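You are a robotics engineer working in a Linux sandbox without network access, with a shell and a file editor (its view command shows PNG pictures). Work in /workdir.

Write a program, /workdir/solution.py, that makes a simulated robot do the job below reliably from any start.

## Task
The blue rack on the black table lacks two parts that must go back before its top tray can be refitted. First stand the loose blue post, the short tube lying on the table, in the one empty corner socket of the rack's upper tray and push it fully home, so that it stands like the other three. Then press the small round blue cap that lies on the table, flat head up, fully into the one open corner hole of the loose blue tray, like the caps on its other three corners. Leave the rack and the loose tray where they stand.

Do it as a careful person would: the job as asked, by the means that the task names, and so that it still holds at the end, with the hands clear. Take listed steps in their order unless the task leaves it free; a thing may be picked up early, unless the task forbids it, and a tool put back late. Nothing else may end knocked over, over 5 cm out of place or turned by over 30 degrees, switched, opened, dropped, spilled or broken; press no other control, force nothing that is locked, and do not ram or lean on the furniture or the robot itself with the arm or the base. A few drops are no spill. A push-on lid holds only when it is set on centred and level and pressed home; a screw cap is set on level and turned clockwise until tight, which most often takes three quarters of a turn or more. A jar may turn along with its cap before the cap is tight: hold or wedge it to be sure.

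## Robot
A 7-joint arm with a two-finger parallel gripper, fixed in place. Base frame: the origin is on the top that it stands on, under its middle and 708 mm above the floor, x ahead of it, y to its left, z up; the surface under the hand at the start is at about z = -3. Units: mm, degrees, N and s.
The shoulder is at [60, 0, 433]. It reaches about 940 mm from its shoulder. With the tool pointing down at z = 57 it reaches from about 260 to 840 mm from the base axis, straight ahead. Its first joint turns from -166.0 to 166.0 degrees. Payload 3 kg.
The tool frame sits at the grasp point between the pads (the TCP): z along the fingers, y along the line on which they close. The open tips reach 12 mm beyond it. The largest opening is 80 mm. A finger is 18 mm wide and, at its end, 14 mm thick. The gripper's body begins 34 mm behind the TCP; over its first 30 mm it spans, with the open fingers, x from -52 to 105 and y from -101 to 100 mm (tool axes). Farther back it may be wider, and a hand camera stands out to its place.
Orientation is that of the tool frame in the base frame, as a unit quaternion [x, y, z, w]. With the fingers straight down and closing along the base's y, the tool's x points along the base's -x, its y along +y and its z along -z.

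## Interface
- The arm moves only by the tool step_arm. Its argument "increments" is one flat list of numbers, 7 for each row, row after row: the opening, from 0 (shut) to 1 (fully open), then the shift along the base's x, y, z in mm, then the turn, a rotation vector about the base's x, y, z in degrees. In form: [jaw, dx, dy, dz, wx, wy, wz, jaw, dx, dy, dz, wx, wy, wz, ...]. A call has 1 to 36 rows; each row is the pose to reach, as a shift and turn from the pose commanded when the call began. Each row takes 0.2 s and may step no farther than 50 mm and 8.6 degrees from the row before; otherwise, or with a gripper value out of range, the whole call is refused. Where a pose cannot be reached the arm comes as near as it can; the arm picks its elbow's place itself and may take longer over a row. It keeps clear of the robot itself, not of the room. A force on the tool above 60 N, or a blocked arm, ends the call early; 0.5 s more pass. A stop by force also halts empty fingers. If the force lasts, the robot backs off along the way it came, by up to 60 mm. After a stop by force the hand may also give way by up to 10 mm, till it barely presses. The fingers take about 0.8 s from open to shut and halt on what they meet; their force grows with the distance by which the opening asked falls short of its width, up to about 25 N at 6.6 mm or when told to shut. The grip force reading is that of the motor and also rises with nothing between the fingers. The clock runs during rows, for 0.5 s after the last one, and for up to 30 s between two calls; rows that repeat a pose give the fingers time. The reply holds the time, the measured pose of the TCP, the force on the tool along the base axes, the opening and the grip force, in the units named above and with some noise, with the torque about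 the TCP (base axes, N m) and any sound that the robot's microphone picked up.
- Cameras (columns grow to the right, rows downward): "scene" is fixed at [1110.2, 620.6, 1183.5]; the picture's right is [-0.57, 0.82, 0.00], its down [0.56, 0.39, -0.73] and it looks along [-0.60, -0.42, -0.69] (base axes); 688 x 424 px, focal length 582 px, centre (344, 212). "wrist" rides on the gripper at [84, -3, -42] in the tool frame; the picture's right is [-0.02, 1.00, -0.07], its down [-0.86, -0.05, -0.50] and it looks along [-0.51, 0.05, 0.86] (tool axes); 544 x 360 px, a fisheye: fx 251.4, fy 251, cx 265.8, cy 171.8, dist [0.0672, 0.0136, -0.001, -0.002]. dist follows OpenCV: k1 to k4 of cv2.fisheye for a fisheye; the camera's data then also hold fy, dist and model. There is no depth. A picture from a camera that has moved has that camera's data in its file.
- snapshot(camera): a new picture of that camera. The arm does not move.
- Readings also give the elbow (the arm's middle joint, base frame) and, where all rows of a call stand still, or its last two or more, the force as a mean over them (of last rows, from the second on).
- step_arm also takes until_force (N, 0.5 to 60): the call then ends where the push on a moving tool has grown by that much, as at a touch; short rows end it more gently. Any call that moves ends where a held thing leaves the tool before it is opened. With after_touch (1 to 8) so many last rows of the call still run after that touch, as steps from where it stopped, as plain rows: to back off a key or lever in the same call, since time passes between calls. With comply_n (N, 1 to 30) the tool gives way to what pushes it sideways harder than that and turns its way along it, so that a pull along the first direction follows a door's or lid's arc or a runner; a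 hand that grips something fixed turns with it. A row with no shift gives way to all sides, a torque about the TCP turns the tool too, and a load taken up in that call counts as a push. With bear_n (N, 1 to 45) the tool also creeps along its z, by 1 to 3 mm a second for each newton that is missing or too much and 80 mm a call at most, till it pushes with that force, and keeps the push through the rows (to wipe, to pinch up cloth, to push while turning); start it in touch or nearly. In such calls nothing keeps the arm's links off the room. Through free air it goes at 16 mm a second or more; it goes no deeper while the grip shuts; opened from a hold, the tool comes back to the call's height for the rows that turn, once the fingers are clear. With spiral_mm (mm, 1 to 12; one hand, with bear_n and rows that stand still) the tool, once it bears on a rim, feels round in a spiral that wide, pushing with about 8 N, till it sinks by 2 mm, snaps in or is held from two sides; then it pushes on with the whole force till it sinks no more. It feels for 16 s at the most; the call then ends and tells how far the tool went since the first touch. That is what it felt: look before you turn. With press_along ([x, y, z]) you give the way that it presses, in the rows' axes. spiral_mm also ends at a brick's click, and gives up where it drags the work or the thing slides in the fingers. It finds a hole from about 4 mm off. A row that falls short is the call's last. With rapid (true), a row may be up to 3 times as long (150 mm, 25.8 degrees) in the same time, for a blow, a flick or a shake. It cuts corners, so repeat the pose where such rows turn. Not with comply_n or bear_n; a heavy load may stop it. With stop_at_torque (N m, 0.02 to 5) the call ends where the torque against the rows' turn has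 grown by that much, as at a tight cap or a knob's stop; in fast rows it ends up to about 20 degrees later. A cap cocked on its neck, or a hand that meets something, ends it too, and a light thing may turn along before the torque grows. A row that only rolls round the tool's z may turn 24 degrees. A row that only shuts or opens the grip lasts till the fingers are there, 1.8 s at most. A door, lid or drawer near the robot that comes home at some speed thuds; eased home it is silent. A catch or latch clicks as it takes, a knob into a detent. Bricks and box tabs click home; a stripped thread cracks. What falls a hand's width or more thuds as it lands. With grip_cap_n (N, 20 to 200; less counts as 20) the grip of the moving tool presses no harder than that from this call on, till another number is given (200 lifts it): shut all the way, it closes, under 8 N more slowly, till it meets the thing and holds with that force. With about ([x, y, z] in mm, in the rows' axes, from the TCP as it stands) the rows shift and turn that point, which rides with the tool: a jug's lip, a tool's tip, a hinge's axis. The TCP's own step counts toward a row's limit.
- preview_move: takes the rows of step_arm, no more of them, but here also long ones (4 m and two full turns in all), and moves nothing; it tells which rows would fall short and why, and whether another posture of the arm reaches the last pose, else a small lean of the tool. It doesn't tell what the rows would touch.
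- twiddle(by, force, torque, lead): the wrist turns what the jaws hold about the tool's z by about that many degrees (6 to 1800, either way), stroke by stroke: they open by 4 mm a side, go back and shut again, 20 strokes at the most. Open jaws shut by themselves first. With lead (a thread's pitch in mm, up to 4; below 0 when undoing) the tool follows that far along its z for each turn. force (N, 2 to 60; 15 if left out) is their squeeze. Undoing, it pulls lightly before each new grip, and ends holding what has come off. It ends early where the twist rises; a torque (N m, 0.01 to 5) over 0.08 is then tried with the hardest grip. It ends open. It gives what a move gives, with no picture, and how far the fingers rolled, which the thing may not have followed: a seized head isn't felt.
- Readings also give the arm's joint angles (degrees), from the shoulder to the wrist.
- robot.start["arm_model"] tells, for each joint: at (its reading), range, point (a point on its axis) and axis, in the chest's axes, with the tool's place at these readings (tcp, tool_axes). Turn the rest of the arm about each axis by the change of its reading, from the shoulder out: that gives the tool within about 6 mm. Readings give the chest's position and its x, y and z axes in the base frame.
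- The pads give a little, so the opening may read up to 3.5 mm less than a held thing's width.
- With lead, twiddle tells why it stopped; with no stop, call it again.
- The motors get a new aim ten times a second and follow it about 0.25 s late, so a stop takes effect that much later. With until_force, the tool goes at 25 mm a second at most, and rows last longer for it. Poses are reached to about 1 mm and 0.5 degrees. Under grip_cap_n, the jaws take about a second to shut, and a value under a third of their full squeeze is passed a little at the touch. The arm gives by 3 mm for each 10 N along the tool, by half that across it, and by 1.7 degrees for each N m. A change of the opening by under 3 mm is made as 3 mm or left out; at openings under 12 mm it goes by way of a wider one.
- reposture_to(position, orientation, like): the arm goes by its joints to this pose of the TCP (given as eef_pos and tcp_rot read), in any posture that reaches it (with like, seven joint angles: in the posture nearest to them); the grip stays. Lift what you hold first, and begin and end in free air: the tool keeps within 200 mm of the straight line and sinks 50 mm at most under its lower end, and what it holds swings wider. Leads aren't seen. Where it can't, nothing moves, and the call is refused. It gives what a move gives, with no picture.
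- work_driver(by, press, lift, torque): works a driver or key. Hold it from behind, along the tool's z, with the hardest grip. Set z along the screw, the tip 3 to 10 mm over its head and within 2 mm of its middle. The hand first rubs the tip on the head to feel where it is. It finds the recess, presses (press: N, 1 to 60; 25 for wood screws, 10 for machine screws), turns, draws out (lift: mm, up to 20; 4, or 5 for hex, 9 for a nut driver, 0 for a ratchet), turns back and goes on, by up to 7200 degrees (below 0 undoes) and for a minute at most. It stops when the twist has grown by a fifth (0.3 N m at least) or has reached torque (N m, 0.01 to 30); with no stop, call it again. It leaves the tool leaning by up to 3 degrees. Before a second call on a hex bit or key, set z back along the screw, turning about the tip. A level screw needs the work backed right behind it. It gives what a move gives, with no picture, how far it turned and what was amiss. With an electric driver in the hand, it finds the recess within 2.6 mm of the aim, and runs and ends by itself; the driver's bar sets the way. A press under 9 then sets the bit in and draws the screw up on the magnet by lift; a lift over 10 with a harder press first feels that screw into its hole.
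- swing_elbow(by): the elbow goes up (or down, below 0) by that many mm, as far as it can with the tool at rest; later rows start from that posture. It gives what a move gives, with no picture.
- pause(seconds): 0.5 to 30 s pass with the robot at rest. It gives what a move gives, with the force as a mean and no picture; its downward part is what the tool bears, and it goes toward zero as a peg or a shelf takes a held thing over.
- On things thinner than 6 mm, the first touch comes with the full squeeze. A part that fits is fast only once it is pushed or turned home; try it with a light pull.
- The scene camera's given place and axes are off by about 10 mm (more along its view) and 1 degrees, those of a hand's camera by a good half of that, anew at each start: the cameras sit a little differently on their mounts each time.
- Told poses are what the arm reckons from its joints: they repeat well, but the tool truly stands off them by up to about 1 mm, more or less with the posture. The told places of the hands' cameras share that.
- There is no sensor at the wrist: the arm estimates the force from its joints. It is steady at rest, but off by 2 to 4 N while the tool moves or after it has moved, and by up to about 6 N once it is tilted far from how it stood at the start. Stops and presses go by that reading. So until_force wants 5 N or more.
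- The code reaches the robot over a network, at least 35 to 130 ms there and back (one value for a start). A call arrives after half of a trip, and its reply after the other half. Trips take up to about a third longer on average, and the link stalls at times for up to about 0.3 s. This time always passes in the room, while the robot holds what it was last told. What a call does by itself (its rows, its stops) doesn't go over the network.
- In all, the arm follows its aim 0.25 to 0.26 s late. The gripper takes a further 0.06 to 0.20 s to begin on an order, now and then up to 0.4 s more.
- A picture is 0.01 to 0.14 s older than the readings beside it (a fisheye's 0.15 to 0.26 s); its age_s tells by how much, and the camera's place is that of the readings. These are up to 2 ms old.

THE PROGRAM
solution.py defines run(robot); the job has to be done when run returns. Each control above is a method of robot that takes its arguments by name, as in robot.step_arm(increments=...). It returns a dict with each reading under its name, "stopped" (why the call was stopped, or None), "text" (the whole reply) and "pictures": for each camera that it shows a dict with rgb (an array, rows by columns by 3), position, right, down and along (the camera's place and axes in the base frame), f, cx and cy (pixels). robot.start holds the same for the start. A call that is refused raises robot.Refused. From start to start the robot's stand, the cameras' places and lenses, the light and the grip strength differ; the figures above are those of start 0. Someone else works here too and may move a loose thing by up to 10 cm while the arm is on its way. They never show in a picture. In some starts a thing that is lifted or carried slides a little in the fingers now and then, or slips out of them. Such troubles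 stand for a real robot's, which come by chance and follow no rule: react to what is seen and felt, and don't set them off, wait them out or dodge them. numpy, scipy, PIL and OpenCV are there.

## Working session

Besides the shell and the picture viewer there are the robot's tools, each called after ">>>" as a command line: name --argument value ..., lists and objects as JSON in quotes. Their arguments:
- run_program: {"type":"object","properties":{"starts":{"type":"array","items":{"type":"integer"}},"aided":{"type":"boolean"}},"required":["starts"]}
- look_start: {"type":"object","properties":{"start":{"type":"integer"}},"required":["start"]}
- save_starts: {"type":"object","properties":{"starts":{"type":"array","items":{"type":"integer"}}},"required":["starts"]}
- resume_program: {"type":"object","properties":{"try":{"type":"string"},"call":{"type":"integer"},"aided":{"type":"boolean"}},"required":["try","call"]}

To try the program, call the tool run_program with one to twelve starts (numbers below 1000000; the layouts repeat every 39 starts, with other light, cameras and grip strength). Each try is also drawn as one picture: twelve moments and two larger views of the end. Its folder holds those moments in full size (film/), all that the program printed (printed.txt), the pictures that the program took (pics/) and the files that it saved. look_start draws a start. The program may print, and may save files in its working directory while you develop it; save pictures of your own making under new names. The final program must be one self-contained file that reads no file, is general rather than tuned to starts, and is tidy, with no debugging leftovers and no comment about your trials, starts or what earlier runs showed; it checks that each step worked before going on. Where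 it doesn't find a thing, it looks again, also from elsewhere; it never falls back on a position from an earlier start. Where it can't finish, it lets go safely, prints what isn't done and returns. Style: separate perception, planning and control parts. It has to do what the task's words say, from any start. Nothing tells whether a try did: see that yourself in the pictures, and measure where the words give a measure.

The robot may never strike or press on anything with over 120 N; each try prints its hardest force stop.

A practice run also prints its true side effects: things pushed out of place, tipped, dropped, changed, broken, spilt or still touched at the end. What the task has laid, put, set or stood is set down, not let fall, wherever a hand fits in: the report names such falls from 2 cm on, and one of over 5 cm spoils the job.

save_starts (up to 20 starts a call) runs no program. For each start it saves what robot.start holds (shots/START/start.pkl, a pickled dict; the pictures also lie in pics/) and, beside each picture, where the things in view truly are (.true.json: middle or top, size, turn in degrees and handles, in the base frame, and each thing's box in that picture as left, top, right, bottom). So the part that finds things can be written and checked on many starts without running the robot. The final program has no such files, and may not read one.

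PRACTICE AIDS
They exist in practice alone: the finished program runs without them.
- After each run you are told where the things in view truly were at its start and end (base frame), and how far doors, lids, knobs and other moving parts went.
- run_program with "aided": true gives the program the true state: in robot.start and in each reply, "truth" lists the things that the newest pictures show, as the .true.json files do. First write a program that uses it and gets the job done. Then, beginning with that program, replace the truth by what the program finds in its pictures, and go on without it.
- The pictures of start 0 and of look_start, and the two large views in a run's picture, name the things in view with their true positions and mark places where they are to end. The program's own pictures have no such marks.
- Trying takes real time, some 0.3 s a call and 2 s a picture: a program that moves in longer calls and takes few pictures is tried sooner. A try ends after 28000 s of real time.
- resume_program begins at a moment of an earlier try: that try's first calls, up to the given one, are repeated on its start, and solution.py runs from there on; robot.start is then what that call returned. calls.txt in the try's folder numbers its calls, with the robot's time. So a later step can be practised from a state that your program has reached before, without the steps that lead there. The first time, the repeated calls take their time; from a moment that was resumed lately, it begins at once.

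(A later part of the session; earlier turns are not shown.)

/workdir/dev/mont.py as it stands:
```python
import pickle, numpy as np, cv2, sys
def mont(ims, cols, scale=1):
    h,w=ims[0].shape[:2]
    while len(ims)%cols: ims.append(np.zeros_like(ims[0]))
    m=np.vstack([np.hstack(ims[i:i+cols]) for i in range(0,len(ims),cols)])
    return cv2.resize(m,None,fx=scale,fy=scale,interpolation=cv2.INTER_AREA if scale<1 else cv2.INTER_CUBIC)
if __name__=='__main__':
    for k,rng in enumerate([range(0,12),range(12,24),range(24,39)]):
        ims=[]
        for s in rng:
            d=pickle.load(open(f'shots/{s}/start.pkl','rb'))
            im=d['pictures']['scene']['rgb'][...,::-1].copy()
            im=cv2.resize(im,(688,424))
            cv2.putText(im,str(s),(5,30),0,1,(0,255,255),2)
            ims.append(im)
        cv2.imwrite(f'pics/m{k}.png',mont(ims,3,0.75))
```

```bash
cd /workdir && cat src/1_coarse.py src/2_fine.py src/2_parts.py
```

```text
# --------------------------------------------------------------------------
# Perception: cameras
# --------------------------------------------------------------------------

def blueness(rgb):
    """How much each pixel looks like the blue plastic, from 0 to 1."""
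    red, green, blue = cv2.split(cv2.GaussianBlur(rgb, (0, 0), 0.7))
    hue = (blue - red) / (np.maximum(green - red, 0) + 4)
    strength = (blue - red) / (blue + red + 60) * np.clip((hue - 0.6) / 0.3, 0, 1)
    typical = max(np.percentile(strength, 98), 0.3)
    return np.clip((strength / typical - 0.25) / 0.4, 0, 1).astype(np.float32)


class View:
    """A picture with its lens and the pose of its camera."""

    def __init__(self, picture):
        self.rgb = np.asarray(picture["rgb"], np.float32)
        self.blue = blueness(self.rgb)
        self.focal = np.array([picture["f"], picture.get("fy", picture["f"])])
        self.centre = np.array([picture["cx"], picture["cy"]])
        self.dist = picture["dist"] if picture.get("model") == "fisheye" else None
        axes = np.column_stack([picture["right"], picture["down"], picture["along"]])
        self.told = self.pose = Pose(np.asarray(picture["position"], float), axes)
        self.fingers = []

    @property
    def eye(self):
        return self.pose.position

    def mounted(self, mount):
        """This view with a shift and a turn (camera axes) added to its told pose."""
        view = copy.copy(self)
        view.pose = Pose(self.told.to_base(mount[:3]), self.told.axes @ rotation(mount[3:]))
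        return view

    def project(self, points):
        local = self.pose.to_local(points)
        if self.dist is None:
            scale = 1.0 / np.maximum(local[..., 2], 1.0)
        else:
            aside = np.maximum(np.hypot(local[..., 0], local[..., 1]), 1e-9)
            angle = np.minimum(np.arctan2(aside, local[..., 2]), 1.5)
            scale = angle * np.polyval([*self.dist[::-1], 1.0], angle ** 2) / aside
        return local[..., :2] * scale[..., None] * self.focal + self.centre

    def shows(self, pixels, margin=2):
        size = np.array(self.blue.shape[::-1])
        inside = np.all((pixels >= margin) & (pixels <= size - 1 - margin), axis=-1)
        if self.dist is not None:
            inside &= np.linalg.norm((pixels - self.centre) / self.focal, axis=-1) < 1.12
        return inside

    def sample(self, image, points):
        """The values of `image` where the points appear; NaN outside the picture."""
        pixels = self.project(points)
        return np.where(self.shows(pixels), interpolate(image, pixels), np.nan)

    def cast(self, points, z):
        """Where the sight lines through the points meet the height z."""
        sight = np.asarray(points) - self.eye
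        return self.eye + sight * (z - self.eye[2]) / np.minimum(sight[..., 2:], -1.0)


def interpolate(image, pixels):
    return map_coordinates(image, [pixels[..., 1], pixels[..., 0]], order=1, mode="nearest")


class Plan:
    """A view redrawn to scale on a level square."""

    def __init__(self, view, middle, reach, cell):
        steps = np.arange(-reach, reach + cell / 2, cell)
        x, y = np.meshgrid(steps, steps)
        self.view, self.cell, self.z = view, cell, middle[2]
        self.points = np.dstack([x, y, np.zeros_like(x)]) + middle
        blue = view.sample(view.blue, self.points)
        self.seen = np.isfinite(blue).astype(np.float32)
        self.blue = np.nan_to_num(blue).astype(np.float32)

    def without_pale(self):
        """Count glare and the white arm, which may both hide blue, as hardly seen."""
        pale = self.view.sample(self.view.rgb.min(axis=2), self.points) > 95
        self.seen[pale & (self.blue < 0.7)] = 0.1
        return self

    def silhouette(self, solids):
        """The cells that some convex solids (point sets) hide from the camera."""
        mask = np.zeros(self.blue.shape, np.uint8)
        for solid in solids:
            cells = (self.view.cast(solid, self.z) - self.points[0, 0])[:, :2] / self.cell
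            hull = cv2.convexHull(np.round(cells * 16).astype(np.int32))
            cv2.fillConvexPoly(mask, hull, 255, cv2.LINE_AA, 4)
        return mask.astype(np.float32) / 255

    def stencil(self, reach, yaw=0.0):
        """Coordinates of a small square of cells, in axes turned by `yaw`."""
        count = int(np.ceil(reach / self.cell))
        x, y = np.meshgrid(*[np.arange(-count, count + 1) * self.cell] * 2)
        cos, sin, _ = heading(yaw)
        return x * cos + y * sin, y * cos - x * sin

    def mean_blue(self, stencil, unseen):
        """Mean blueness under a stencil laid on each cell; unseen cells count as `unseen`."""
        image = self.blue * self.seen + unseen * (1 - self.seen)
        kernel = stencil.astype(np.float32) / max(stencil.sum(), 1e-6)
        return cv2.filter2D(image, -1, kernel, borderType=cv2.BORDER_REPLICATE)

    def peak(self, scores):
        index = np.unravel_index(np.argmax(scores), scores.shape)
        return scores[index], self.points[index[-2:]], index[0]


# --------------------------------------------------------------------------
# Perception: the rack and the loose tray
# --------------------------------------------------------------------------

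@dataclass
class Shelf:
    """The loose tray or the rack: the middle of its top rim, its turn and its height."""
    top: np.ndarray
    yaw: float
    height: float

    @property
    def frame(self):
        return Pose(self.top, rotation(UP * self.yaw))

    def corners(self, inset=0.0, drop=0.0):
        flat = CORNERS - np.sign(CORNERS) * inset
        return self.frame.to_base(np.column_stack([flat, np.full(4, -drop)]))

    def outward(self, corner):
        """The bearing in which a corner points."""
        return self.yaw + bearing(np.sign(CORNERS[corner]))

    def pinned(self, corner, place):
        """This shelf, shifted on the table so that a corner stands at a measured place."""
        return replace(self, top=self.top + level(place - self.corners()[corner]))

    def solids(self):
        drops = (0.0, RACK_HEIGHT - TRAY_HEIGHT) if self.height > TRAY_HEIGHT else (0.0,)
        basins = [np.vstack([self.corners(-6, drop), self.corners(10, drop + 50)])
                  for drop in drops]
        return basins + [column(corner, -self.height, 9.0) for corner in self.corners()]


def column(end, rise, radius):
    ring = end + radius * np.array([heading(angle) for angle in range(0, 360, 45)])
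    return np.vstack([ring, ring + UP * rise])


def outline_weights(plan, shelf):
    """Weights for a shelf's silhouette and for the band around it."""
    mask = plan.silhouette(shelf.solids())
    band = mask - cv2.GaussianBlur(mask, (0, 0), 14.0 / plan.cell)
    return 0.1 * mask + np.maximum(band, 0), np.maximum(-band, 0)


def outline_score(plan, shelf):
    """How blue a shelf's silhouette is, less how blue the band around it is."""
    def mean(weights):
        seen = weights * plan.seen
        doubt = 0.2 * (weights.sum() - seen.sum()) + 1e-3
        return ((seen * plan.blue).sum() + 0.5 * doubt) / (seen.sum() + doubt)

    inside, around = outline_weights(plan, shelf)
    return mean(inside) - mean(around)


def fit_shelf(view, guess, cell):
    """Shift and turn a guess until its silhouette fits; returns the score and the shelf."""
    plan = Plan(view, guess.top, 450.0, cell).without_pale()

    def moved(change):
        return replace(guess, top=guess.top + level(change), yaw=guess.yaw + change[2] / 3)

    best = minimize(lambda change: -outline_score(plan, moved(change)), np.zeros(3),
                    method="Nelder-Mead",
                    options={"initial_simplex": np.vstack([np.zeros(3), 25 * np.eye(3)]),
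                             "xatol": cell / 6, "fatol": 1e-3, "maxfev": 120})
    return -best.fun, moved(best.x)


def search_shelf(view, near, height, radius, yaws=range(0, 180, 10)):
    """The score and pose of the best shelf whose top lies around `near`."""
    plan = Plan(view, near, 450.0 + radius, 10.0).without_pale()
    scores = []
    for yaw in yaws:
        inside, around = outline_weights(plan, Shelf(near, yaw, height))
        scores.append(plan.mean_blue(inside, 0.6) - plan.mean_blue(around, 0.4))
    too_far = np.linalg.norm(plan.points - near, axis=-1) > radius
    _, top, turn = plan.peak(np.array(scores) - too_far)
    return fit_shelf(view, Shelf(top, yaws[turn], height), 7.0)


def shelf_candidates(view, table, height):
    """Scored matches for a shelf of that height within the arm's reach."""
    spots = [np.array([x, y, table + height])
             for x in range(0, 900, 280) for y in range(-700, 701, 280)]
    return [search_shelf(view, spot, height, 200.0) for spot in spots
            if np.hypot(*spot[:2]) < 950 and view.shows(view.project(spot), margin=-100)]


def find_shelves(view, table):
    """The rack and the loose tray that best explain a picture, or None."""
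    trays = shelf_candidates(view, table, TRAY_HEIGHT)
    pairs = [(rack_score + tray_score, rack, tray)
             for rack_score, rack in shelf_candidates(view, table, RACK_HEIGHT)
             for tray_score, tray in trays
             if min(rack_score, tray_score) > 0.52 and stand_apart(view, rack, tray)]
    if not pairs:
        return None
    _, rack, tray = max(pairs, key=lambda pair: pair[0])
    return fit_shelf(view, rack, 3.0)[1], fit_shelf(view, tray, 3.0)[1]


def stand_apart(view, rack, tray):
    """False where both matches lie on the same blue patch."""
    tiers = view.cast([rack.top, at_height(rack.top, tray.top[2])], tray.top[2])
    return np.linalg.norm(tiers - tray.top, axis=1).min() > 2 * CORNERS[0, 0]


# --------------------------------------------------------------------------
# Perception: exact outlines
#
# A shape gives points on its outline as seen from an eye, with the outline's
# tangents and outward directions there, and a copy of itself changed by a few
# numbers. Its edges are looked for across that outline and then fitted.
# --------------------------------------------------------------------------

def ring_directions(first, second, angles):
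    angles = np.radians(angles)[:, None]
    return (np.cos(angles) * first + np.sin(angles) * second,
            np.cos(angles) * second - np.sin(angles) * first)


@dataclass
class Hole:
    """A corner hole's mouth. Only its outer arc is round: the rims cut into the rest."""
    centre: np.ndarray
    outward: float
    radius: float = HOLE_RADIUS

    def outline(self, eye):
        out, along = ring_directions(heading(self.outward), heading(self.outward + 90),
                                     np.linspace(-100, 100, 31))
        return self.centre + self.radius * out, along, out

    def changed(self, by):
        return replace(self, centre=self.centre + by[:3], radius=self.radius + by[3])

    @staticmethod
    def edge_strength(slope, blue_slope, rough):
        return slope[1] + slope[2]


@dataclass
class Cap:
    """The cap's head, by the middle of its top."""
    centre: np.ndarray
    radius: float = CAP_RADIUS

    def outline(self, eye):
        out, along = ring_directions(heading(0), heading(90), np.arange(0, 360, 10))
        points = self.centre + self.radius * out
        near_side = np.sum((eye - points) * out, axis=1) > 0
        return points - np.outer(np.where(near_side, CAP_HEAD, CAP_HEAD / 3), UP), along, out

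    def changed(self, by):
        return replace(self, centre=self.centre + by[:3], radius=self.radius + by[3])

    @staticmethod
    def edge_strength(slope, blue_slope, rough):
        return -100 * blue_slope if rough else slope[0] - slope[2]


@dataclass
class Post:
    """A post, by the middle of its foot and the direction to its head."""
    foot: np.ndarray
    axis: np.ndarray
    radius: float = POST_RADIUS
    shown: float = POST_LENGTH

    @property
    def centre(self):
        return self.foot + self.axis * POST_LENGTH / 2

    @property
    def head(self):
        return self.foot + self.axis * POST_LENGTH

    def reversed(self):
        return replace(self, foot=self.head, axis=-self.axis)

    def carried(self, pose):
        return replace(self, foot=pose.to_base(self.foot), axis=pose.axes @ self.axis)

    def outline(self, eye):
        offset = eye - self.foot
        height = offset @ self.axis
        offset = offset - height * self.axis
        front = unit(offset)
        side = np.cross(self.axis, front)
        graze = np.degrees(np.arccos(min(self.radius / np.linalg.norm(offset), 1.0)))
        stations = self.foot + np.outer(np.linspace(3, self.shown - 3, 24), self.axis)
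        parts = [(stations + self.radius * out, self.axis, out)
                 for out in ring_directions(front, side, [-graze, graze])[0]]
        ends = [(self.foot, -self.axis, height < 0), (self.head, self.axis, height > POST_LENGTH)]
        for end, facing, open_to_eye in ends[:1 if self.shown < POST_LENGTH else 2]:
            out, along = ring_directions(front, side, np.linspace(-50, 50, 9) + 180 * open_to_eye)
            parts.append((end + self.radius * out, along, facing))
        return [np.vstack(arrays) for arrays in zip(*(np.broadcast_arrays(*p) for p in parts))]

    def changed(self, by):
        return replace(self, foot=self.foot + by[:3], radius=self.radius + by[3],
                       axis=unit(self.axis + by[4:] / POST_LENGTH))

    edge_strength = staticmethod(Cap.edge_strength)


class HeldPost(Post):
    """From close by, the post's flanks mirror the room, so its edges may have any colour."""

    @staticmethod
    def edge_strength(slope, blue_slope, rough):
        return np.linalg.norm(slope, axis=0)


class Edges:
    """The strongest edge across each point of a shape's outline, within `reach` pixels."""

    def __init__(self, view, shape, reach):
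        self.view, self.eye = view, view.eye
        points, along, out = shape.outline(self.eye)
        pixels = view.project(points)
        normals = unit(view.project(points + 0.1 * along) - pixels)[:, ::-1] * [1, -1]
        leaving = view.project(points + 0.1 * out) - pixels
        self.normals = normals * np.where(np.sum(normals * leaving, axis=1) < 0, -1, 1)[:, None]
        offsets = np.arange(-reach - 2, reach + 2.01, 0.125)
        lines = pixels[:, None] + offsets[:, None] * self.normals[:, None]
        profiles = np.array([interpolate(image, lines)
                             for image in (*cv2.split(view.rgb), view.blue)])
        slopes = 8 * gaussian_filter1d(profiles, 6.0, order=1, axis=-1, mode="nearest")
        strength = shape.edge_strength(slopes[:3], slopes[3], reach > 3)[:, 16:-16]
        best = strength.argmax(axis=1)
        self.pixels = lines[np.arange(len(best)), best + 16]
        self.found = ((best > 0) & (best < strength.shape[1] - 1) & (strength.max(axis=1) > 2.5)
                      & view.shows(self.pixels))

    def errors(self, shape, view=None):
        """How many pixels a shape's outline lies from the edges that were found."""
        pixels = (view or self.view).project(shape.outline(self.eye)[0])
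        return np.sum((pixels - self.pixels) * self.normals, axis=1)[self.found]

    def agreement(self, shape, pixels=0.8):
        """The share of the outline that lies on an edge."""
        return np.sum(abs(self.errors(shape)) < pixels) / len(self.found)


def soften(errors, scale):
    """Errors whose squares grow only slowly beyond `scale`, so that stray edges count little."""
    return np.sign(errors) * np.sqrt(np.log1p((errors / scale) ** 2))


def track(view, shape, freedom, reaches=(6, 2.5, 2)):
    """Fit a shape to one picture; the rows of `freedom` are the likely changes of its numbers."""
    freedom = np.asarray(freedom, float)
    amounts = np.zeros(len(freedom))
    for reach in reaches:
        edges = Edges(view, shape.changed(amounts @ freedom), reach)
        for scale in (reach / 2, max(reach / 8, 0.4)):
            amounts = least_squares(lambda x: np.concatenate(
                [soften(edges.errors(shape.changed(x @ freedom)), scale), x]), amounts, ftol=1e-4).x
    return shape.changed(amounts @ freedom), edges


def calibrate(sightings, shape):
    """The hand camera's true mount and a shape's place, from its edges in several views."""
    spread = np.array([5.0, 5.0, 5.0, 0.5, 0.5, 0.5, 15.0, 15.0, 5.0, 1.0])

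    def residuals(x):
        errors = [edges.errors(shape.changed(x[6:]), edges.view.mounted(x[:6]))
                  for edges in sightings]
        return np.concatenate([soften(np.concatenate(errors), 2.0) / 2, x / spread])

    x = least_squares(residuals, np.zeros(10)).x
    return x[:6], shape.changed(x[6:])


# --------------------------------------------------------------------------
# Perception: the open holes and the loose parts
# --------------------------------------------------------------------------

def sectors(x, y, inner, outer):
    """Stencils for the eighths of a ring."""
    radius, sector = np.hypot(x, y), np.floor(np.arctan2(y, x) / np.pi * 4) % 8
    return [(radius > inner) & (radius < outer) & (sector == k) for k in range(8)]


def spot_hole(view, guess, reach):
    """The likeness and place of the best dark, blue-rimmed disc near a guess."""
    plan = Plan(view, guess.centre, reach + 20.0, 0.7)
    light = np.log(np.nan_to_num(view.sample(view.rgb[..., 1:].sum(axis=2), plan.points)) + 30)
    x, y = plan.stencil(BOSS_RADIUS)

    def means(stencils):
        return np.array([cv2.filter2D(light, -1, stencil / stencil.sum()) for stencil in stencils])

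    rim = sectors(x, y, HOLE_RADIUS + 0.5, BOSS_RADIUS)
    steps = means(rim) - means(sectors(x, y, HOLE_RADIUS - 4.5, HOLE_RADIUS - 1))
    likeness = np.sort(steps, axis=0)[:4].mean(axis=0) * (plan.mean_blue(sum(rim), -5.0) > 0.2)
    likeness[np.linalg.norm(plan.points - guess.centre, axis=-1) > reach] = -1
    score, centre, _ = plan.peak(likeness)
    return score, replace(guess, centre=centre)


def corner_darkness(view, corner):
    """How much darker a shelf's corner is in its middle than on its rim; 0 where it is not seen."""
    plan = Plan(view, corner, 24.0, 1.0)
    if not plan.seen.all():
        return 0.0
    light = np.log(view.sample(view.rgb[..., 1:].sum(axis=2), plan.points) + 30)
    radius = np.linalg.norm(plan.points - corner, axis=-1)
    return np.percentile(light, 90) - light[radius < HOLE_RADIUS - 2].mean()


def fit_hole(view, guess):
    return track(view, guess, np.diag([3.0, 3.0, 0.0, 0.3]), (4, 2))


def table_plan(view, middle, reach, covers):
    """A plan of the table around a spot, less what the solids `covers` hide."""
    plan = Plan(view, middle, reach, max(reach / 150, 1.0))
    plan.seen *= cv2.GaussianBlur(plan.silhouette(covers), (0, 0), 4.0 / plan.cell) < 0.1
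    return plan


def spot_post(view, near, reach, covers):
    """The likeness and place of the best post lying around a spot on the table."""
    plan = table_plan(view, near + UP * POST_RADIUS, reach + POST_LENGTH / 2, covers)
    yaws = np.arange(0.0, 180.0, 4.0)
    scores = []
    for yaw in yaws:
        x, y = plan.stencil(POST_LENGTH / 2 + 20, yaw)
        outside = np.maximum(abs(x) - POST_LENGTH / 2, abs(y) - POST_RADIUS)
        scores.append(plan.mean_blue(outside < -1, 0.3)
                      - plan.mean_blue((outside > 2) & (outside < 12), 0.2))
    score, centre, turn = plan.peak(np.array(scores))
    axis = heading(yaws[turn])
    return score, Post(centre - axis * POST_LENGTH / 2, axis)


def spot_cap(view, near, reach, covers):
    """The likeness and place of the best cap lying around a spot on the table."""
    plan = table_plan(view, near + UP * CAP_HEIGHT, reach + 30, covers)
    x, y = plan.stencil(2 * CAP_RADIUS)
    inside = [plan.mean_blue(part, 0.0) for part in sectors(x, y, 0, CAP_RADIUS - 1)]
    around = [plan.mean_blue(part, 0.3) for part in sectors(x, y, CAP_RADIUS + 2, 2 * CAP_RADIUS)]
    likeness = np.sort(inside, axis=0)[:4].mean(axis=0) - np.sort(around, axis=0)[-2:].mean(axis=0)
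    score, centre, _ = plan.peak(likeness)
    return score, Cap(centre)


def fit_cap(view, guess):
    return track(view, guess, np.diag([4.0, 4.0, 0.0, 0.5]), (8, 4, 2.5, 2))


def post_freedom(shifts, tilts, radius=0.0):
    """Rows for `track` that shift a post's foot, swing its head and change its radius."""
    return ([[*shift, 0, 0, 0, 0] for shift in shifts] + [[0, 0, 0, 0, *tilt] for tilt in tilts]
            + [[0, 0, 0, radius, 0, 0, 0]])


def fit_lying_post(view, guess):
    across = np.cross(UP, guess.axis)
    return track(view, guess, post_freedom([5 * guess.axis, 5 * across], [8 * across], 0.5),
                 (14, 5, 2.5, 2))


def fit_held_post(view, guess, tool):
    """The fingers let a post slide and swing only in the plane of their pads."""
    x, y, z = tool.axes.T
    freedom = post_freedom([8 * x, y, 5 * z], [8 * np.cross(y, guess.axis), y])
    fits = [track(view, replace(guess, foot=guess.foot + slide * x), freedom, reaches)
            for slide, reaches in ((0, (3, 2)), (0, (8, 3, 2)), (0, (20, 8, 3, 2)),
                                   (6, (20, 8, 3, 2)), (-6, (20, 8, 3, 2)))]
    return max(fits, key=lambda fit: fit[1].agreement(fit[0])
               - np.linalg.norm(fit[0].foot - guess.foot) / 100)
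```

```bash
cd /workdir && cat dev/build.sh dev/log.py dev/rep.py dev/fits.py dev/v2.py dev/ed.py dev/common.py; python3 dev/fits.py 'hole|corner' 200 runs/015*
```

```text
#!/bin/bash
# usage: build.sh [job file] ; with the development wrapper
cd /workdir; cat src/0_head.py src/1_coarse.py $(ls src/2_*.py 2>/dev/null) src/3_*.py src/4_control.py "${@:-src/5_job.py}" dev/log.py > solution.py; python3 -m py_compile solution.py

# ---- development wrapper
import pickle, time as _time, traceback as _tb
np.set_printoptions(suppress=True, precision=2, linewidth=300)
SHOTS=[]; NOTES=[]; SPY=[]
def _f(a):
    if isinstance(a,(float,np.floating)): return f'{a:.2f}'
    if isinstance(a,list): return '['+' '.join(map(_f,a))+']'
    return ' '.join(str(a).replace('array','').replace('np.float64','').split())
def note(*a,shape=None,edges=None):
    t=' '.join(map(_f,a)); print('   #',t,'' if shape is None else _f(shape.centre)+' r'+_f(shape.radius),file=SPY[0].log,flush=True)
    NOTES.append(dict(text=t,shot=len(SHOTS)-1,n=SPY[0].n,shape=None if shape is None else (type(shape).__name__,dict(shape.__dict__)),
        pose=None if edges is None else (edges.view.pose.position,edges.view.pose.axes),px=None if edges is None else edges.pixels[edges.found]))
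_print=print
def print(*a,**k):
    _print(*a,**k)
    if 'file' not in k: note('PRINT',*a)
class Spy:
    def __init__(s, robot):
        s._r=robot; s.start=robot.start; s.Refused=robot.Refused; s.last=robot.start; s.tag=''; s.log=open('log.txt','w'); s.n=0
    def __getattr__(s,name):
        f=getattr(s._r,name)
        def call(**kw):
            s.n+=1
            try: r=f(**kw)
            except s.Refused as e:
                note('REFUSED',name,e,{k:np.round(v).tolist() for k,v in kw.items() if k in('position','like')}); raise
            if name=='snapshot':
                tag=s.tag or [x.name for x in _tb.extract_stack() if x.name not in('call','picture','look','look_at','<genexpr>','<listcomp>')][-1]
                SHOTS.append(dict(tag=tag,n=s.n,reply=r,last={k:v for k,v in s.last.items() if k!='pictures'})); print(s.n,'snap',tag,file=s.log,flush=True)
            else:
                s.last=r
                ex={k:(np.round(v).astype(int).tolist() if k=='like' else v) for k,v in kw.items() if k not in('increments','position','orientation','seconds')}
                if 'increments' in kw: ex['d']=np.round(kw['increments'][-6:-3],1).tolist()
                snd=[l for l in r['text'].split('\n') if 'sound' in l or 'heard' in l]
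                print(s.n,name[:5],r['time'],r['eef_pos'],'F',r['contact_force'],'g',r['finger_gap'],'q',np.round(r['joint angles']).astype(int).tolist(),ex,(r['stopped'] or '')[:75],*snd,file=s.log,flush=True)
            return r
        return call
_run=run
def run(robot):
    spy=Spy(robot); SPY.append(spy)
    try: _run(spy)
    finally:
        pickle.dump(SHOTS,open('shots.pkl','wb')); pickle.dump(NOTES,open('notes.pkl','wb')); pickle.dump(robot.start,open('start.pkl','wb'))
# rep.py PATTERN runs... : notes with errors against the true places
exec(open('/workdir/dev/common.py').read())
import re
for run in sys.argv[2:]:
    T=truth(int(run.split('start')[-1].strip('/'))); print('==',run)
    for n in pickle.load(open(run+'/notes.pkl','rb')):
        if not re.match(sys.argv[1],n['text']): continue
        o=''
        if n['shape']:
            sh=globals()[n['shape'][0]](**n['shape'][1]); c=sh.centre
            k=min(('sock','cap','post','hole'),key=lambda k:np.linalg.norm(T[k]-c))
            if not n['text'].startswith('held'): o=f' | {k} err {(c-T[k]).round(1)} r{sh.radius:.2f}'
        print(n['n'],' '.join((n['text'][:200]+o).split()))
# fits.py PATTERN size runs... : crops with fitted outlines
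exec(open('/workdir/dev/common.py').read())
import re,types
ims=[]; size=int(sys.argv[2])
for run in sys.argv[3:]:
    S=pickle.load(open(run+'/shots.pkl','rb'))
    for n in pickle.load(open(run+'/notes.pkl','rb')):
        if n['pose'] is None or not re.match(sys.argv[1],n['text']): continue
        v=View(list(S[n['shot']]['reply']['pictures'].values())[0]); v.pose=Pose(*n['pose'])
        im=draw(v,globals()[n['shape'][0]](**n['shape'][1]),types.SimpleNamespace(pixels=n['px'],found=slice(None)),size)
        cv2.putText(im,f"{run.split('start')[-1]}:{n['n']} {n['text'][:16]}",(2,12),0,.4,(0,255,255),1); ims.append(im)
cv2.imwrite('pics/v.png',mont(ims,min(len(ims),1600//size)))
import sys,pickle,cv2,numpy as np,glob,re
sys.path.insert(0,'dev')
from mont import mont
ims=[]
for run in sys.argv[3:]:
  for s in pickle.load(open(run+'/shots.pkl','rb')):
    if not re.fullmatch(sys.argv[1],s['tag']): continue
    for c,p in s['reply']['pictures'].items():
        im=cv2.resize(p['rgb'][...,::-1].copy(),(544,360)); cv2.putText(im,run.split('/')[1]+' '+s['tag'],(5,20),0,.6,(0,255,255),2); ims.append(im)
print(len(ims))
cv2.imwrite('pics/v.png',mont(ims,int(sys.argv[2]),min(1,3/int(sys.argv[2]))))
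def sub(f,*pairs):
    p='/workdir/src/'+f; s=open(p).read()
    for a,b in zip(pairs[::2],pairs[1::2]):
        assert s.count(a)==1,(f,s.count(a),a)
        s=s.replace(a,b)
    open(p,'w').write(s)
def cut(f,a,b,new):
    p='/workdir/src/'+f; s=open(p).read(); i=s.index(a); j=s.index(b,i) if b else len(s)
    open(p,'w').write(s[:i]+new+s[j:])
import sys,pickle,json,time,glob,os,numpy as np
sys.path.insert(0,'/workdir/dev')
from mont import mont
for f in sorted(glob.glob('/workdir/src/[0-5]*.py')): exec(compile(open(f).read(),f,'exec'))
np.set_printoptions(suppress=True,precision=2,linewidth=200)
FIXED=('blue middle tray','blue top tray','blue post','long black post','black middle tray','blue corner cap')
def rough(T):
    t=[t for t in T if t['name']=='blue top tray'][0]; r=[t for t in T if t['name']=='blue middle tray'][0]
    d=np.array(r['centre'])-t['centre']
    return np.array([*t['centre'][:2],t['centre'][2]-35,bearing(d)-bearing([200,594])])
def wpose(x): return Pose(x[:3],rotation(UP*x[3]))
def nominal():
    if os.path.exists('/workdir/dev/nom.pkl'): return pickle.load(open('/workdir/dev/nom.pkl','rb'))
    obs={}
    for p in glob.glob('/workdir/shots/*'):
        s=int(p.split('/')[-1])%39
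        for c in('scene','wrist'): obs.setdefault(s,[]).extend(json.load(open(f'{p}/pics/000_{c}.true.json'))['things'])
    X={s:rough(T) for s,T in obs.items()}; pts=[]; O=[]
    for s,T in obs.items():
        for c in {tuple(t['centre']) for t in T if t['name'] in FIXED}:
            l=wpose(X[s]).to_local(c); k=[i for i,q in enumerate(pts) if np.linalg.norm(q-l)<12]
            if not k: pts.append(l); k=[len(pts)-1]
            O.append((s,k[0],np.array(c)))
    pts=np.array(pts)
    for it in range(5):
        for k in range(len(pts)): pts[k]=np.mean([wpose(X[s]).to_local(c) for s,j,c in O if j==k],axis=0)
        for s in X: X[s]=least_squares(lambda x:np.concatenate([wpose(x).to_base(pts[j])-c for t,j,c in O if t==s]),X[s]).x
    pickle.dump((X,pts),open('/workdir/dev/nom.pkl','wb')); return X,pts
NX,NP=nominal()
def near(l): return NP[np.argmin(np.linalg.norm(NP-l,axis=1))]
def truth(s):
    x=NX[s%39]; W=wpose(x); tb=x[2]+near([0,0,35])[2]-35
    return dict(yaw=x[3],table=tb,sock=at_height(W.to_base(near([79,462,119])),tb+238),cap=at_height(W.to_base(near([0,290,5])),tb+10.4),
      post=W.to_base(near([120,257,10])),hole=at_height(W.to_base(near([-98,150,67])+near([98,-150,67])-near([-98,-150,67])),tb+70),W=W)
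def load(run):
    S=pickle.load(open(run+'/shots.pkl','rb'))
    for s in S:
        s['pic']=list(s['reply']['pictures'].values())[0]; s['view']=View(s['pic']); s['tool']=Pose(np.array(s['last']['eef_pos']),Rotation.from_quat(s['last']['tcp_rot']).as_matrix())
    return S,truth(int(run.split('start')[-1].strip('/')))
def draw(view,shape,edges=None,size=200,pad=10):
    px=view.project(shape.outline(view.eye)[0]); c=(px.max(0)+px.min(0))/2; r=(px.max(0)-px.min(0)).max()/2*1.25+pad; k=size/(2*r)
    M=np.array([[k,0,size/2-k*c[0]],[0,k,size/2-k*c[1]]]); im=cv2.warpAffine(np.ascontiguousarray(view.rgb[...,::-1]),M,(size,size),flags=cv2.INTER_CUBIC)
    im=np.clip(im*255/max(np.percentile(im,99),80),0,255).astype(np.uint8)
    for p in px: cv2.circle(im,tuple(((M@[*p,1])*8).astype(int).tolist()),6,(0,0,255),-1,cv2.LINE_AA,3)
    if edges:
        for p in edges.pixels[edges.found]: cv2.circle(im,tuple(((M@[*p,1])*8).astype(int).tolist()),3,(0,255,255),-1,cv2.LINE_AA,3)
    return im
```

View /workdir/pics/v.png

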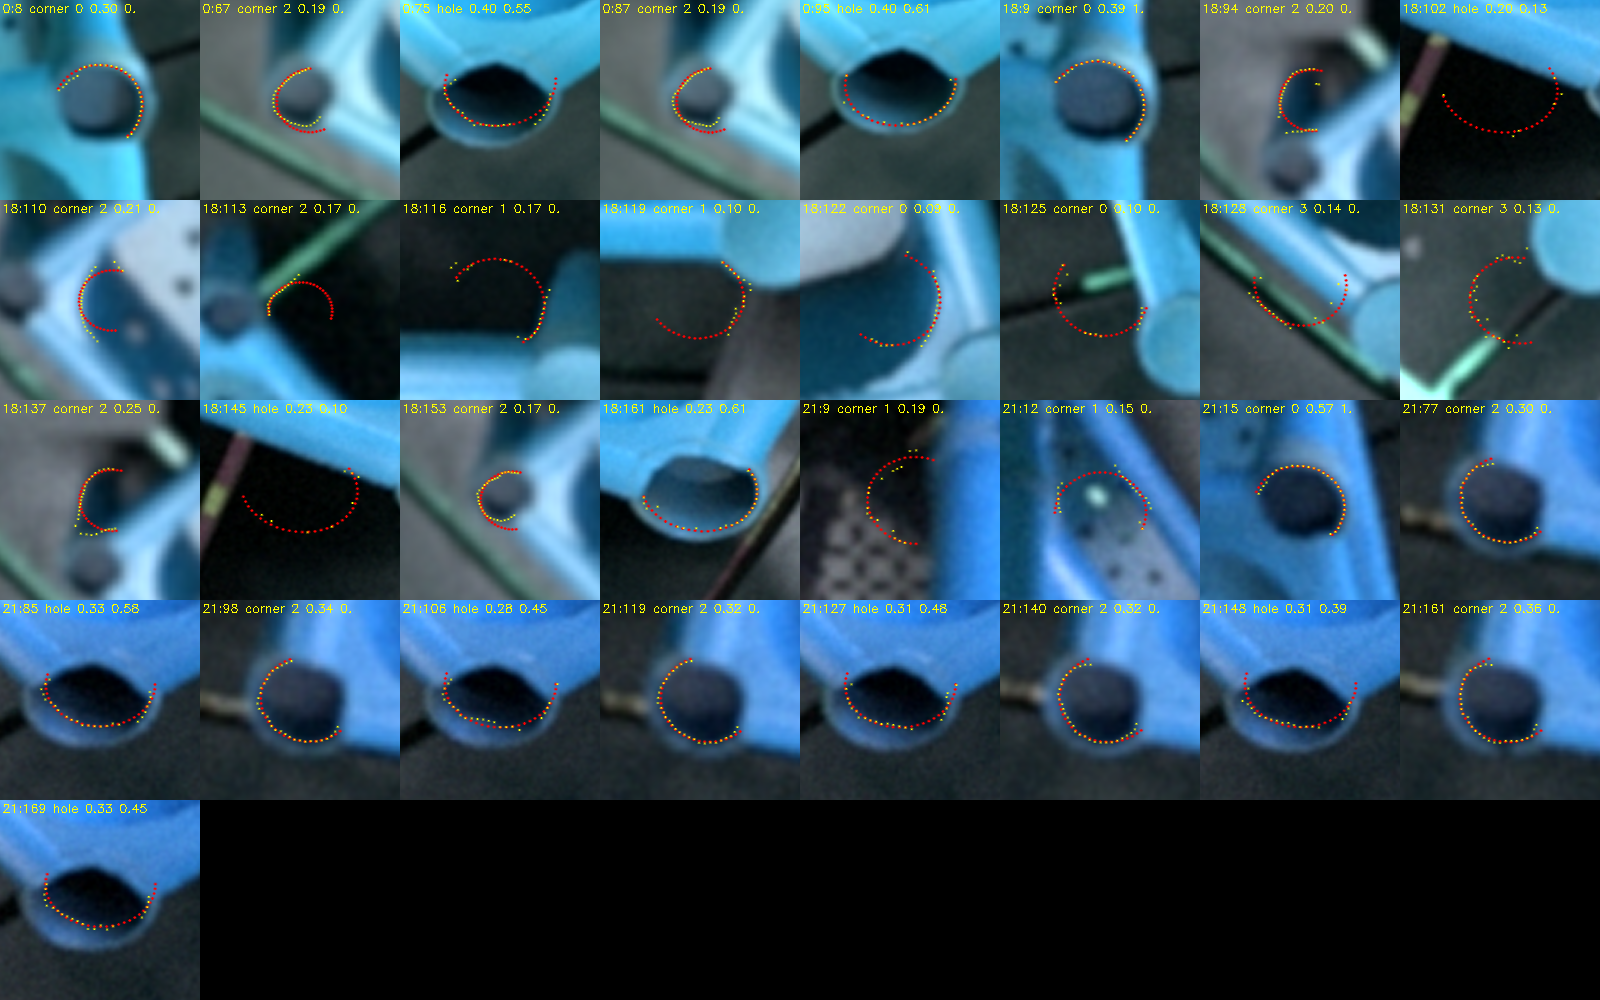

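```bash
cd /workdir && python3 dev/rep.py 'hole|corner|pressed|darkness' runs/015*; ls runs/015_start21 runs/015_start21/film
```

```text
== runs/015_start0
5 darkness [94.38 7.08 0. 0. ]
8 corner 0 0.30 0.90 | sock err [ 3.6 -0.4 0.1] r9.47
55 pressed 0.90 [0.20 0.80 -1.30]
59 darkness [ 5.72 7.25 61.27 3.57]
67 corner 2 0.19 0.74 | hole err [ 0.8 -0.6 0.2] r9.46
72 pressed -0.40 [-0.80 0.00 -0.90]
75 hole 0.40 0.55 | hole err [ 1.3 3.3 -0.2] r9.58
79 darkness [ 5.94 6.34 59.3 3.14]
87 corner 2 0.19 0.74 | hole err [ 0.3 -0.1 0.2] r9.50
92 pressed -0.30 [-0.70 0.00 -1.80]
95 hole 0.40 0.61 | hole err [ 0.4 -0.1 -0.1] r9.67
130 pressed 0.20 [-0.90 -0.30 -0.60]
== runs/015_start18
6 darkness [80.45 6.65 0. 0. ]
9 corner 0 0.39 1.00 | sock err [-4.9 -6.8 1. ] r9.78
82 pressed -0.27 [1.20 -2.10 -0.80]
91 darkness [ 4.12 9.1 61.85 3.67]
94 corner 2 0.20 0.74 | hole err [-26.8 2.3 1. ] r10.04
99 pressed 0.20 [-1.20 -1.20 -1.00]
102 hole 0.20 0.13 | hole err [-23.7 8.1 1.2] r9.69
107 darkness [ 5. 9.4 61.45 4.19]
110 corner 2 0.21 0.52 | hole err [-0.9 25.1 1. ] r10.25
113 corner 2 0.17 0.45 | hole err [-23. -5.4 1. ] r10.00
116 corner 1 0.17 0.48 | hole err [-199.7 200.6 1. ] r9.61
119 corner 1 0.10 0.35 | hole err [-193.5 248.2 1. ] r9.92
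122 corner 0 0.09 0.52 | hole err [-54.9 327.1 1. ] r10.12
125 corner 0 0.10 0.35 | hole err [-24.7 352.1 1. ] r10.03
128 corner 3 0.14 0.32 | cap err [-29.7 148.2 60.6] r9.98
131 corner 3 0.13 0.39 | cap err [ -0.2 182.6 60.6] r10.12
134 darkness [ 6.46 10.71 61.56 3.24]
137 corner 2 0.25 0.71 | hole err [-26.5 2. 1. ] r10.03
142 pressed -2.00 [1.00 0.00 -3.30]
145 hole 0.23 0.10 | hole err [-25.9 6.7 -1. ] r9.81
150 darkness [ 5.47 9.26 62.61 3.09]
153 corner 2 0.17 0.84 | hole err [-0.3 -2. 1. ] r9.54
158 pressed -0.40 [-1.60 -0.90 -0.50]
161 hole 0.23 0.61 | hole err [ 1.6 -1.5 0.6] r9.69
191 pressed -0.10 [0.00 -0.60 -1.90]
== runs/015_start21
6 darkness [16.53 71.24 0. 0. ]
9 corner 1 0.19 0.29 | sock err [-178.5 -106.1 6. ] r9.97
12 corner 1 0.15 0.35 | sock err [-168.6 -80.9 6. ] r9.80
15 corner 0 0.57 1.00 | sock err [2.2 1.5 6. ] r9.44
64 pressed 1.45 [-1.00 -0.40 -3.30]
68 darkness [ 6.63 18.73 75.45 3.98]
77 corner 2 0.30 0.90 | hole err [-0.8 0.4 0.7] r9.46
82 pressed -1.80 [0.00 1.60 -3.10]
85 hole 0.33 0.58 | hole err [ 4.4 -0.9 -1.1] r9.34
89 darkness [ 6.82 14.66 74.48 4.2 ]
98 corner 2 0.34 0.97 | hole err [ 2. -2.7 0.7] r9.29
103 pressed -0.30 [-0.80 -1.20 -2.40]
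106 hole 0.28 0.45 | hole err [4.6 0.5 0.4] r9.70
110 darkness [ 7.95 13.99 76.19 4.04]
119 corner 2 0.32 0.97 | hole err [ 2.3 -3. 0.7] r9.41
124 pressed -0.40 [0.40 0.80 -2.30]
127 hole 0.31 0.48 | hole err [ 9. -0.6 0.3] r9.55
131 darkness [ 7.88 13.49 75.42 1.41]
140 corner 2 0.32 0.87 | hole err [ 7. -4. 0.7] r9.48
145 pressed -0.60 [-0.60 0.80 -2.10]
148 hole 0.31 0.39 | hole err [ 9.6 -0.9 0.1] r9.64
152 darkness [ 6.85 15.79 73.21 5.07]
161 corner 2 0.36 0.90 | hole err [ 7.6 -4.4 0.7] r9.47
166 pressed -0.90 [-0.70 1.20 -2.40]
169 hole 0.33 0.45 | hole err [10.9 -3.4 -0.2] r9.42
runs/015_start21:
calls.txt
film
film.png
log.txt
notes.pkl
pics
printed.txt
shots.pkl
solution.py
start.pkl

runs/015_start21/film:
00_0s.png
01_14s.png
02_31s.png
03_45s.png
04_63s.png
05_86s.png
06_110s.png
07_131s.png
08_156s.png
09_177s.png
10_209s.png
11_240s.png
```

```bash
cd /workdir && sed -n '/^76 /,/^106 /p' runs/015_start21/log.txt | cut -c1-260; cat runs/015_start21/printed.txt; grep -n "above 60\|force" runs/015_start21/log.txt | grep -v until_force | cut -c1-250
```

```text
76 pause 119.0 [314.7, 130.8, 229.4] F [-1.6, 0.9, -1.7] g 80.0 q [-12, -23, 46, 172, 43, 36, 31] {} 
77 snap find_open_corner
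   # corner 2 0.30 0.90 [332.66 112.85 61.7 ] r9.46
78 step_ 120.5 [314.7, 130.7, 229.4] F [-1.6, 0.9, -1.7] g 0.0 q [-12, -23, 46, 172, 43, 36, 31] {'d': [0.0, 0.0, 0.0]} 
79 repos 124.0 [332.5, 112.6, 113.6] F [-1.1, 1.5, -1.6] g 0.0 q [42, 19, -3, 161, 79, 1, 51] {'like': [43, 19, -4, 160, 80, 1, 50]} 
80 step_ 125.0 [333.1, 113.5, 89.8] F [-2.5, -0.1, -0.8] g 0.0 q [37, 26, 2, 154, 98, -1, 31] {'d': [0.2, 0.3, -23.9]} 
81 step_ 129.9 [333.6, 113.5, 71.9] F [0.6, -0.4, 1.4] g 0.0 q [41, 30, -2, 150, 108, 1, 22] {'until_force': 6.0, 'd': [-0.0, -0.0, -28.0]} stopped in row 22: the force on the tool changed by as much as was asked; t
82 step_ 131.2 [332.7, 113.5, 121.2] F [0.0, 1.6, -3.1] g 0.0 q [41, 17, -2, 163, 70, 1, 60] {'d': [0.0, 0.0, 50.0]} 
   # pressed -1.80 [0.00 1.60 -3.10] 
83 step_ 132.6 [332.6, 113.5, 121.1] F [-0.2, 1.5, -3.5] g 44.1 q [41, 17, -2, 163, 70, 1, 60] {'d': [0.0, 0.0, 0.0]} 
84 pause 133.7 [332.6, 113.5, 121.1] F [-0.1, 1.5, -3.5] g 44.1 q [41, 17, -2, 163, 70, 1, 60] {} 
85 snap measure_hole
   # hole 0.33 0.58 [337.83 111.49 59.9 ] r9.34
   # PRINT Setback in pressing the cap into the loose tray's open hole: the open hole was not seen clearly. 
86 step_ 134.9 [332.6, 113.5, 121.1] F [-0.1, 1.5, -3.5] g 80.0 q [41, 17, -2, 163, 70, 1, 60] {'d': [0.0, 0.0, 0.0]} 
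87 repos 137.8 [421.1, 2.3, 406.1] F [-1.3, -0.3, -1.6] g 80.0 q [17, -16, -12, 137, -10, 84, -13] {'like': [19, -16, -13, 137, -11, 84, -12]} 
88 pause 138.8 [421.2, 2.4, 406.1] F [-1.2, -0.3, -1.5] g 80.0 q [17, -16, -12, 137, -10, 84, -13] {} 
89 snap survey
   # shelves [0.70 0.85] 
   # darkness [ 6.82 14.66 74.48 4.2 ] 
   # REFUSED reposture_to it found no way there; nothing moved {'position': [317.0, 126.0, 229.0], 'like': [-41.0, -61.0, 81.0, 167.0, 76.0, 71.0, 11.0]} 
91 repos 141.5 [333.9, 177.9, 396.7] F [-0.5, -1.1, -1.0] g 80.0 q [-14, -39, 36, 152, 34, 78, -2] {'like': [-12, -38, 35, 152, 33, 78, -1]} 
   # REFUSED reposture_to it found no way there; nothing moved {'position': [317.0, 126.0, 229.0], 'like': [-41.0, -61.0, 81.0, 167.0, 76.0, 71.0, 11.0]} 
   # REFUSED reposture_to it found no way there; nothing moved {'position': [319.0, 190.0, 320.0], 'like': [-28.0, -50.0, 59.0, 159.0, 55.0, 75.0, 4.0]} 
94 step_ 143.0 [319.0, 189.4, 319.6] F [0.9, 1.3, -1.2] g 80.0 q [-10, -36, 43, 161, 42, 62, 15] {'d': [-15.0, 11.7, -76.3]} 
   # REFUSED reposture_to it found no way there; nothing moved {'position': [317.0, 126.0, 229.0], 'like': [-41.0, -61.0, 81.0, 167.0, 76.0, 71.0, 11.0]} 
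96 step_ 144.8 [316.6, 126.8, 229.3] F [0.9, 1.3, -1.6] g 80.0 q [-19, -26, 54, 171, 49, 39, 27] {'d': [-2.0, -63.0, -90.7]} 
97 pause 145.8 [316.6, 126.5, 229.2] F [1.3, 1.1, -1.5] g 80.0 q [-19, -26, 54, 171, 49, 39, 27] {} 
98 snap find_open_corner
   # corner 2 0.34 0.97 [335.52 109.68 61.7 ] r9.29
99 step_ 147.5 [316.6, 126.6, 229.2] F [1.3, 1.1, -1.6] g 0.0 q [-19, -26, 54, 171, 49, 39, 27] {'d': [0.0, 0.0, 0.0]} 
100 repos 151.3 [335.2, 109.2, 113.6] F [-0.4, 2.1, -2.0] g 0.0 q [41, 19, -2, 160, 81, 1, 48] {'like': [43, 19, -4, 160, 80, 1, 50]} 
101 step_ 152.2 [335.9, 110.1, 90.0] F [0.3, 1.4, -0.6] g 0.0 q [36, 26, 2, 154, 100, -1, 28] {'d': [0.3, 0.5, -23.9]} 
102 step_ 156.4 [335.7, 110.0, 73.4] F [0.4, 0.7, -2.5] g 0.0 q [40, 30, -2, 150, 109, 1, 20] {'until_force': 6.0, 'd': [-0.0, -0.0, -28.0]} stopped in row 18: the force on the tool changed by as much as was asked; t
103 step_ 157.6 [335.5, 110.3, 123.3] F [-0.8, -1.2, -2.4] g 0.0 q [41, 16, -3, 164, 68, 1, 60] {'d': [0.0, 0.0, 50.0]} 
   # pressed -0.30 [-0.80 -1.20 -2.40] 
104 step_ 158.7 [335.7, 110.4, 123.3] F [-0.8, -1.2, -2.6] g 44.3 q [41, 16, -3, 164, 68, 1, 60] {'d': [0.0, 0.0, 0.0]} 
105 pause 159.8 [335.7, 110.4, 123.3] F [-0.8, -1.2, -2.6] g 44.3 q [41, 16, -3, 164, 68, 1, 60] {} 
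106 snap measure_hole
Setback in pressing the cap into the loose tray's open hole: the open hole was not seen clearly.
Setback in pressing the cap into the loose tray's open hole: the open hole was not seen clearly.
Setback in pressing the cap into the loose tray's open hole: the open hole was not seen clearly.
Setback in pressing the cap into the loose tray's open hole: the open hole was not seen clearly.
Setback in pressing the cap into the loose tray's open hole: the open hole was not seen clearly.
Not done: pressing the cap into the loose tray's open hole.
```

```bash
cd /workdir && sed -n '/^95 /,$p' runs/015_start0/log.txt | cut -c1-230; python3 dev/v2.py 'pick|insert|push_home' 4 runs/015_start0
```

```text
95 snap measure_hole
   # hole 0.40 0.61 [263.07 186.09 66.8 ] r9.67
   # find cap 0.64 [425.76 136.24 7.5 ] r11.70
96 repos 151.4 [344.3, 161.5, 138.8] F [0.4, 0.4, -0.7] g 43.5 q [49, 14, -6, 162, 66, 3, 68] {'like': [51, 14, -7, 161, 67, 3, 68]} 
97 repos 152.7 [426.3, 135.9, 69.2] F [-0.4, -0.9, -2.0] g 43.5 q [43, 33, -10, 145, 63, 6, 61] {'like': [43, 33, -10, 145, 64, 6, 61]} 
98 pause 153.8 [426.2, 136.2, 69.3] F [-0.6, -0.7, -2.1] g 43.5 q [42, 33, -10, 145, 64, 6, 61] {} 
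99 snap pick
   # cap 0.82 0.81 [427.03 138.44 7.5 ] r11.90
100 step_ 155.2 [426.2, 138.2, 41.0] F [-0.4, -0.6, -1.5] g 43.5 q [37, 38, -4, 141, 69, 2, 55] {'d': [0.8, 2.2, -28.2]} 
101 step_ 156.2 [427.5, 138.6, 40.9] F [0.8, 0.3, -1.8] g 43.5 q [39, 38, -6, 141, 67, 4, 58] {'d': [0.8, 0.2, 0.1]} 
102 step_ 158.0 [427.3, 138.8, 19.7] F [-0.3, 0.2, -0.7] g 43.5 q [34, 42, -1, 138, 71, 1, 53] {'until_force': 10, 'd': [-0.0, -0.0, -22.0]} 
103 step_ 161.4 [428.0, 138.8, 9.4] F [0.9, 0.7, -0.4] g 43.5 q [32, 44, 1, 136, 72, -1, 51] {'until_force': 6.0, 'd': [-0.0, -0.0, -22.0]} stopped in row 14: the force on the tool changed by as much as was asked; t
104 step_ 162.4 [426.4, 138.2, 12.3] F [-0.2, 0.2, -1.4] g 43.5 q [30, 44, 3, 137, 73, -2, 49] {'d': [-1.0, -0.4, 3.0]} 
105 step_ 163.4 [427.2, 138.6, 12.2] F [-0.4, 0.0, -1.2] g 43.5 q [31, 44, 2, 136, 73, -2, 49] {'d': [0.6, 0.2, 0.1]} 
106 step_ 164.4 [427.2, 138.5, 12.1] F [-0.4, 0.0, -1.2] g 22.1 q [31, 44, 2, 136, 73, -2, 49] {'d': [0.0, 0.0, 0.0]} 
107 pause 165.5 [427.2, 138.6, 12.1] F [-0.3, 0.1, -1.2] g 22.1 q [31, 44, 2, 136, 73, -2, 49] {} 
108 snap pick
109 step_ 166.8 [426.3, 138.1, 72.1] F [0.1, 0.0, -1.7] g 22.1 q [43, 32, -10, 145, 62, 6, 62] {'d': [0.0, 0.0, 60.0]} 
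110 pause 167.9 [426.7, 138.2, 71.9] F [0.1, 0.0, -1.7] g 22.1 q [43, 32, -10, 145, 62, 6, 62] {} 
111 snap pick
112 repos 170.8 [344.7, 162.6, 135.1] F [0.0, -0.3, -0.9] g 22.1 q [52, 15, -7, 160, 72, 2, 79] {'like': [52, 15, -8, 160, 72, 2, 78]} 
   # REFUSED reposture_to it found no way there; nothing moved {'position': [263.0, 186.0, 119.0], 'like': [32.0, 24.0, 24.0, 151.0, 127.0, -12.0, 46.0]} 
114 repos 172.4 [321.4, 168.7, 123.9] F [-0.3, 0.2, -1.5] g 22.1 q [42, 20, 8, 156, 100, -5, 61] {'like': [42, 20, 8, 156, 99, -5, 62]} 
115 repos 173.8 [262.8, 186.2, 118.5] F [-1.1, 0.9, -0.6] g 22.1 q [32, 24, 24, 151, 126, -12, 47] {'like': [32, 24, 24, 151, 127, -12, 46]} 
116 pause 174.9 [263.2, 186.0, 118.3] F [-0.2, -0.1, -1.4] g 22.1 q [31, 24, 25, 151, 126, -12, 47] {} 
117 snap insert
118 step_ 176.2 [263.1, 186.1, 89.9] F [-0.4, 0.0, -0.7] g 22.1 q [49, 27, 7, 150, 126, -4, 50] {'d': [-0.1, 0.1, -28.5]} 
119 step_ 179.7 [262.7, 185.5, 78.4] F [-0.4, -0.5, -2.3] g 22.1 q [54, 30, 3, 149, 128, -2, 49] {'until_force': 12, 'd': [-0.0, -0.0, -27.0]} stopped in row 15: the force on the tool changed by as much as was asked; t
   # peck [0. 0. 0.] 6.40 [-0.40 -0.50 -2.30] 
120 pause 180.8 [262.8, 185.6, 78.5] F [-0.4, -0.6, -2.5] g 22.1 q [54, 30, 3, 149, 128, -2, 49] {} 
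121 snap insert
122 step_ 182.1 [262.7, 185.6, 78.7] F [-0.2, -0.5, -1.0] g 44.2 q [54, 30, 3, 149, 128, -2, 49] {'d': [0.0, 0.0, 0.0]} 
123 step_ 183.3 [263.0, 186.0, 128.9] F [0.9, -0.8, -1.6] g 44.2 q [26, 22, 30, 152, 124, -14, 49] {'d': [0.0, 0.0, 50.0]} 
124 pause 184.4 [262.9, 186.0, 128.4] F [0.6, -0.8, -2.3] g 44.2 q [25, 23, 30, 152, 124, -14, 49] {} 
125 snap insert
126 step_ 185.7 [262.9, 186.0, 128.4] F [0.6, -0.9, -2.2] g 0.0 q [25, 23, 30, 152, 124, -14, 49] {'d': [0.0, 0.0, 0.0]} 
127 repos 187.9 [262.9, 185.8, 121.4] F [-0.1, -1.8, -0.1] g 0.0 q [27, 24, 28, 152, 123, -13, 50] {'like': [31, 24, 24, 150, 130, -12, 42]} 
128 step_ 188.9 [263.4, 186.6, 97.0] F [0.3, -0.8, 0.5] g 0.0 q [44, 26, 13, 151, 121, -7, 54] {'d': [0.2, 0.3, -24.2]} 
129 step_ 194.8 [263.9, 186.1, 81.4] F [-1.1, 0.5, 8.2] g 0.0 q [53, 29, 4, 150, 124, -3, 52] {'until_force': 42.0, 'd': [-0.0, -0.0, -40.0]} stopped in row 26: the force on the tool changed by as much as was asked; t heard: snap
130 step_ 195.9 [263.6, 186.4, 131.2] F [-0.9, -0.3, -0.6] g 0.0 q [22, 23, 34, 153, 122, -15, 51] {'d': [0.0, 0.0, 50.0]} 
   # pressed 0.20 [-0.90 -0.30 -0.60] 
131 step_ 197.3 [263.6, 186.3, 130.8] F [-1.4, -0.2, 0.0] g 44.2 q [22, 23, 34, 152, 122, -15, 51] {'d': [0.0, 0.0, 0.0]} 
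132 pause 198.4 [263.6, 186.3, 130.8] F [-1.3, -0.2, 0.1] g 44.2 q [22, 23, 34, 152, 122, -15, 51] {} 
133 snap push_home
   # PRINT The post and the cap are home. 
8
```

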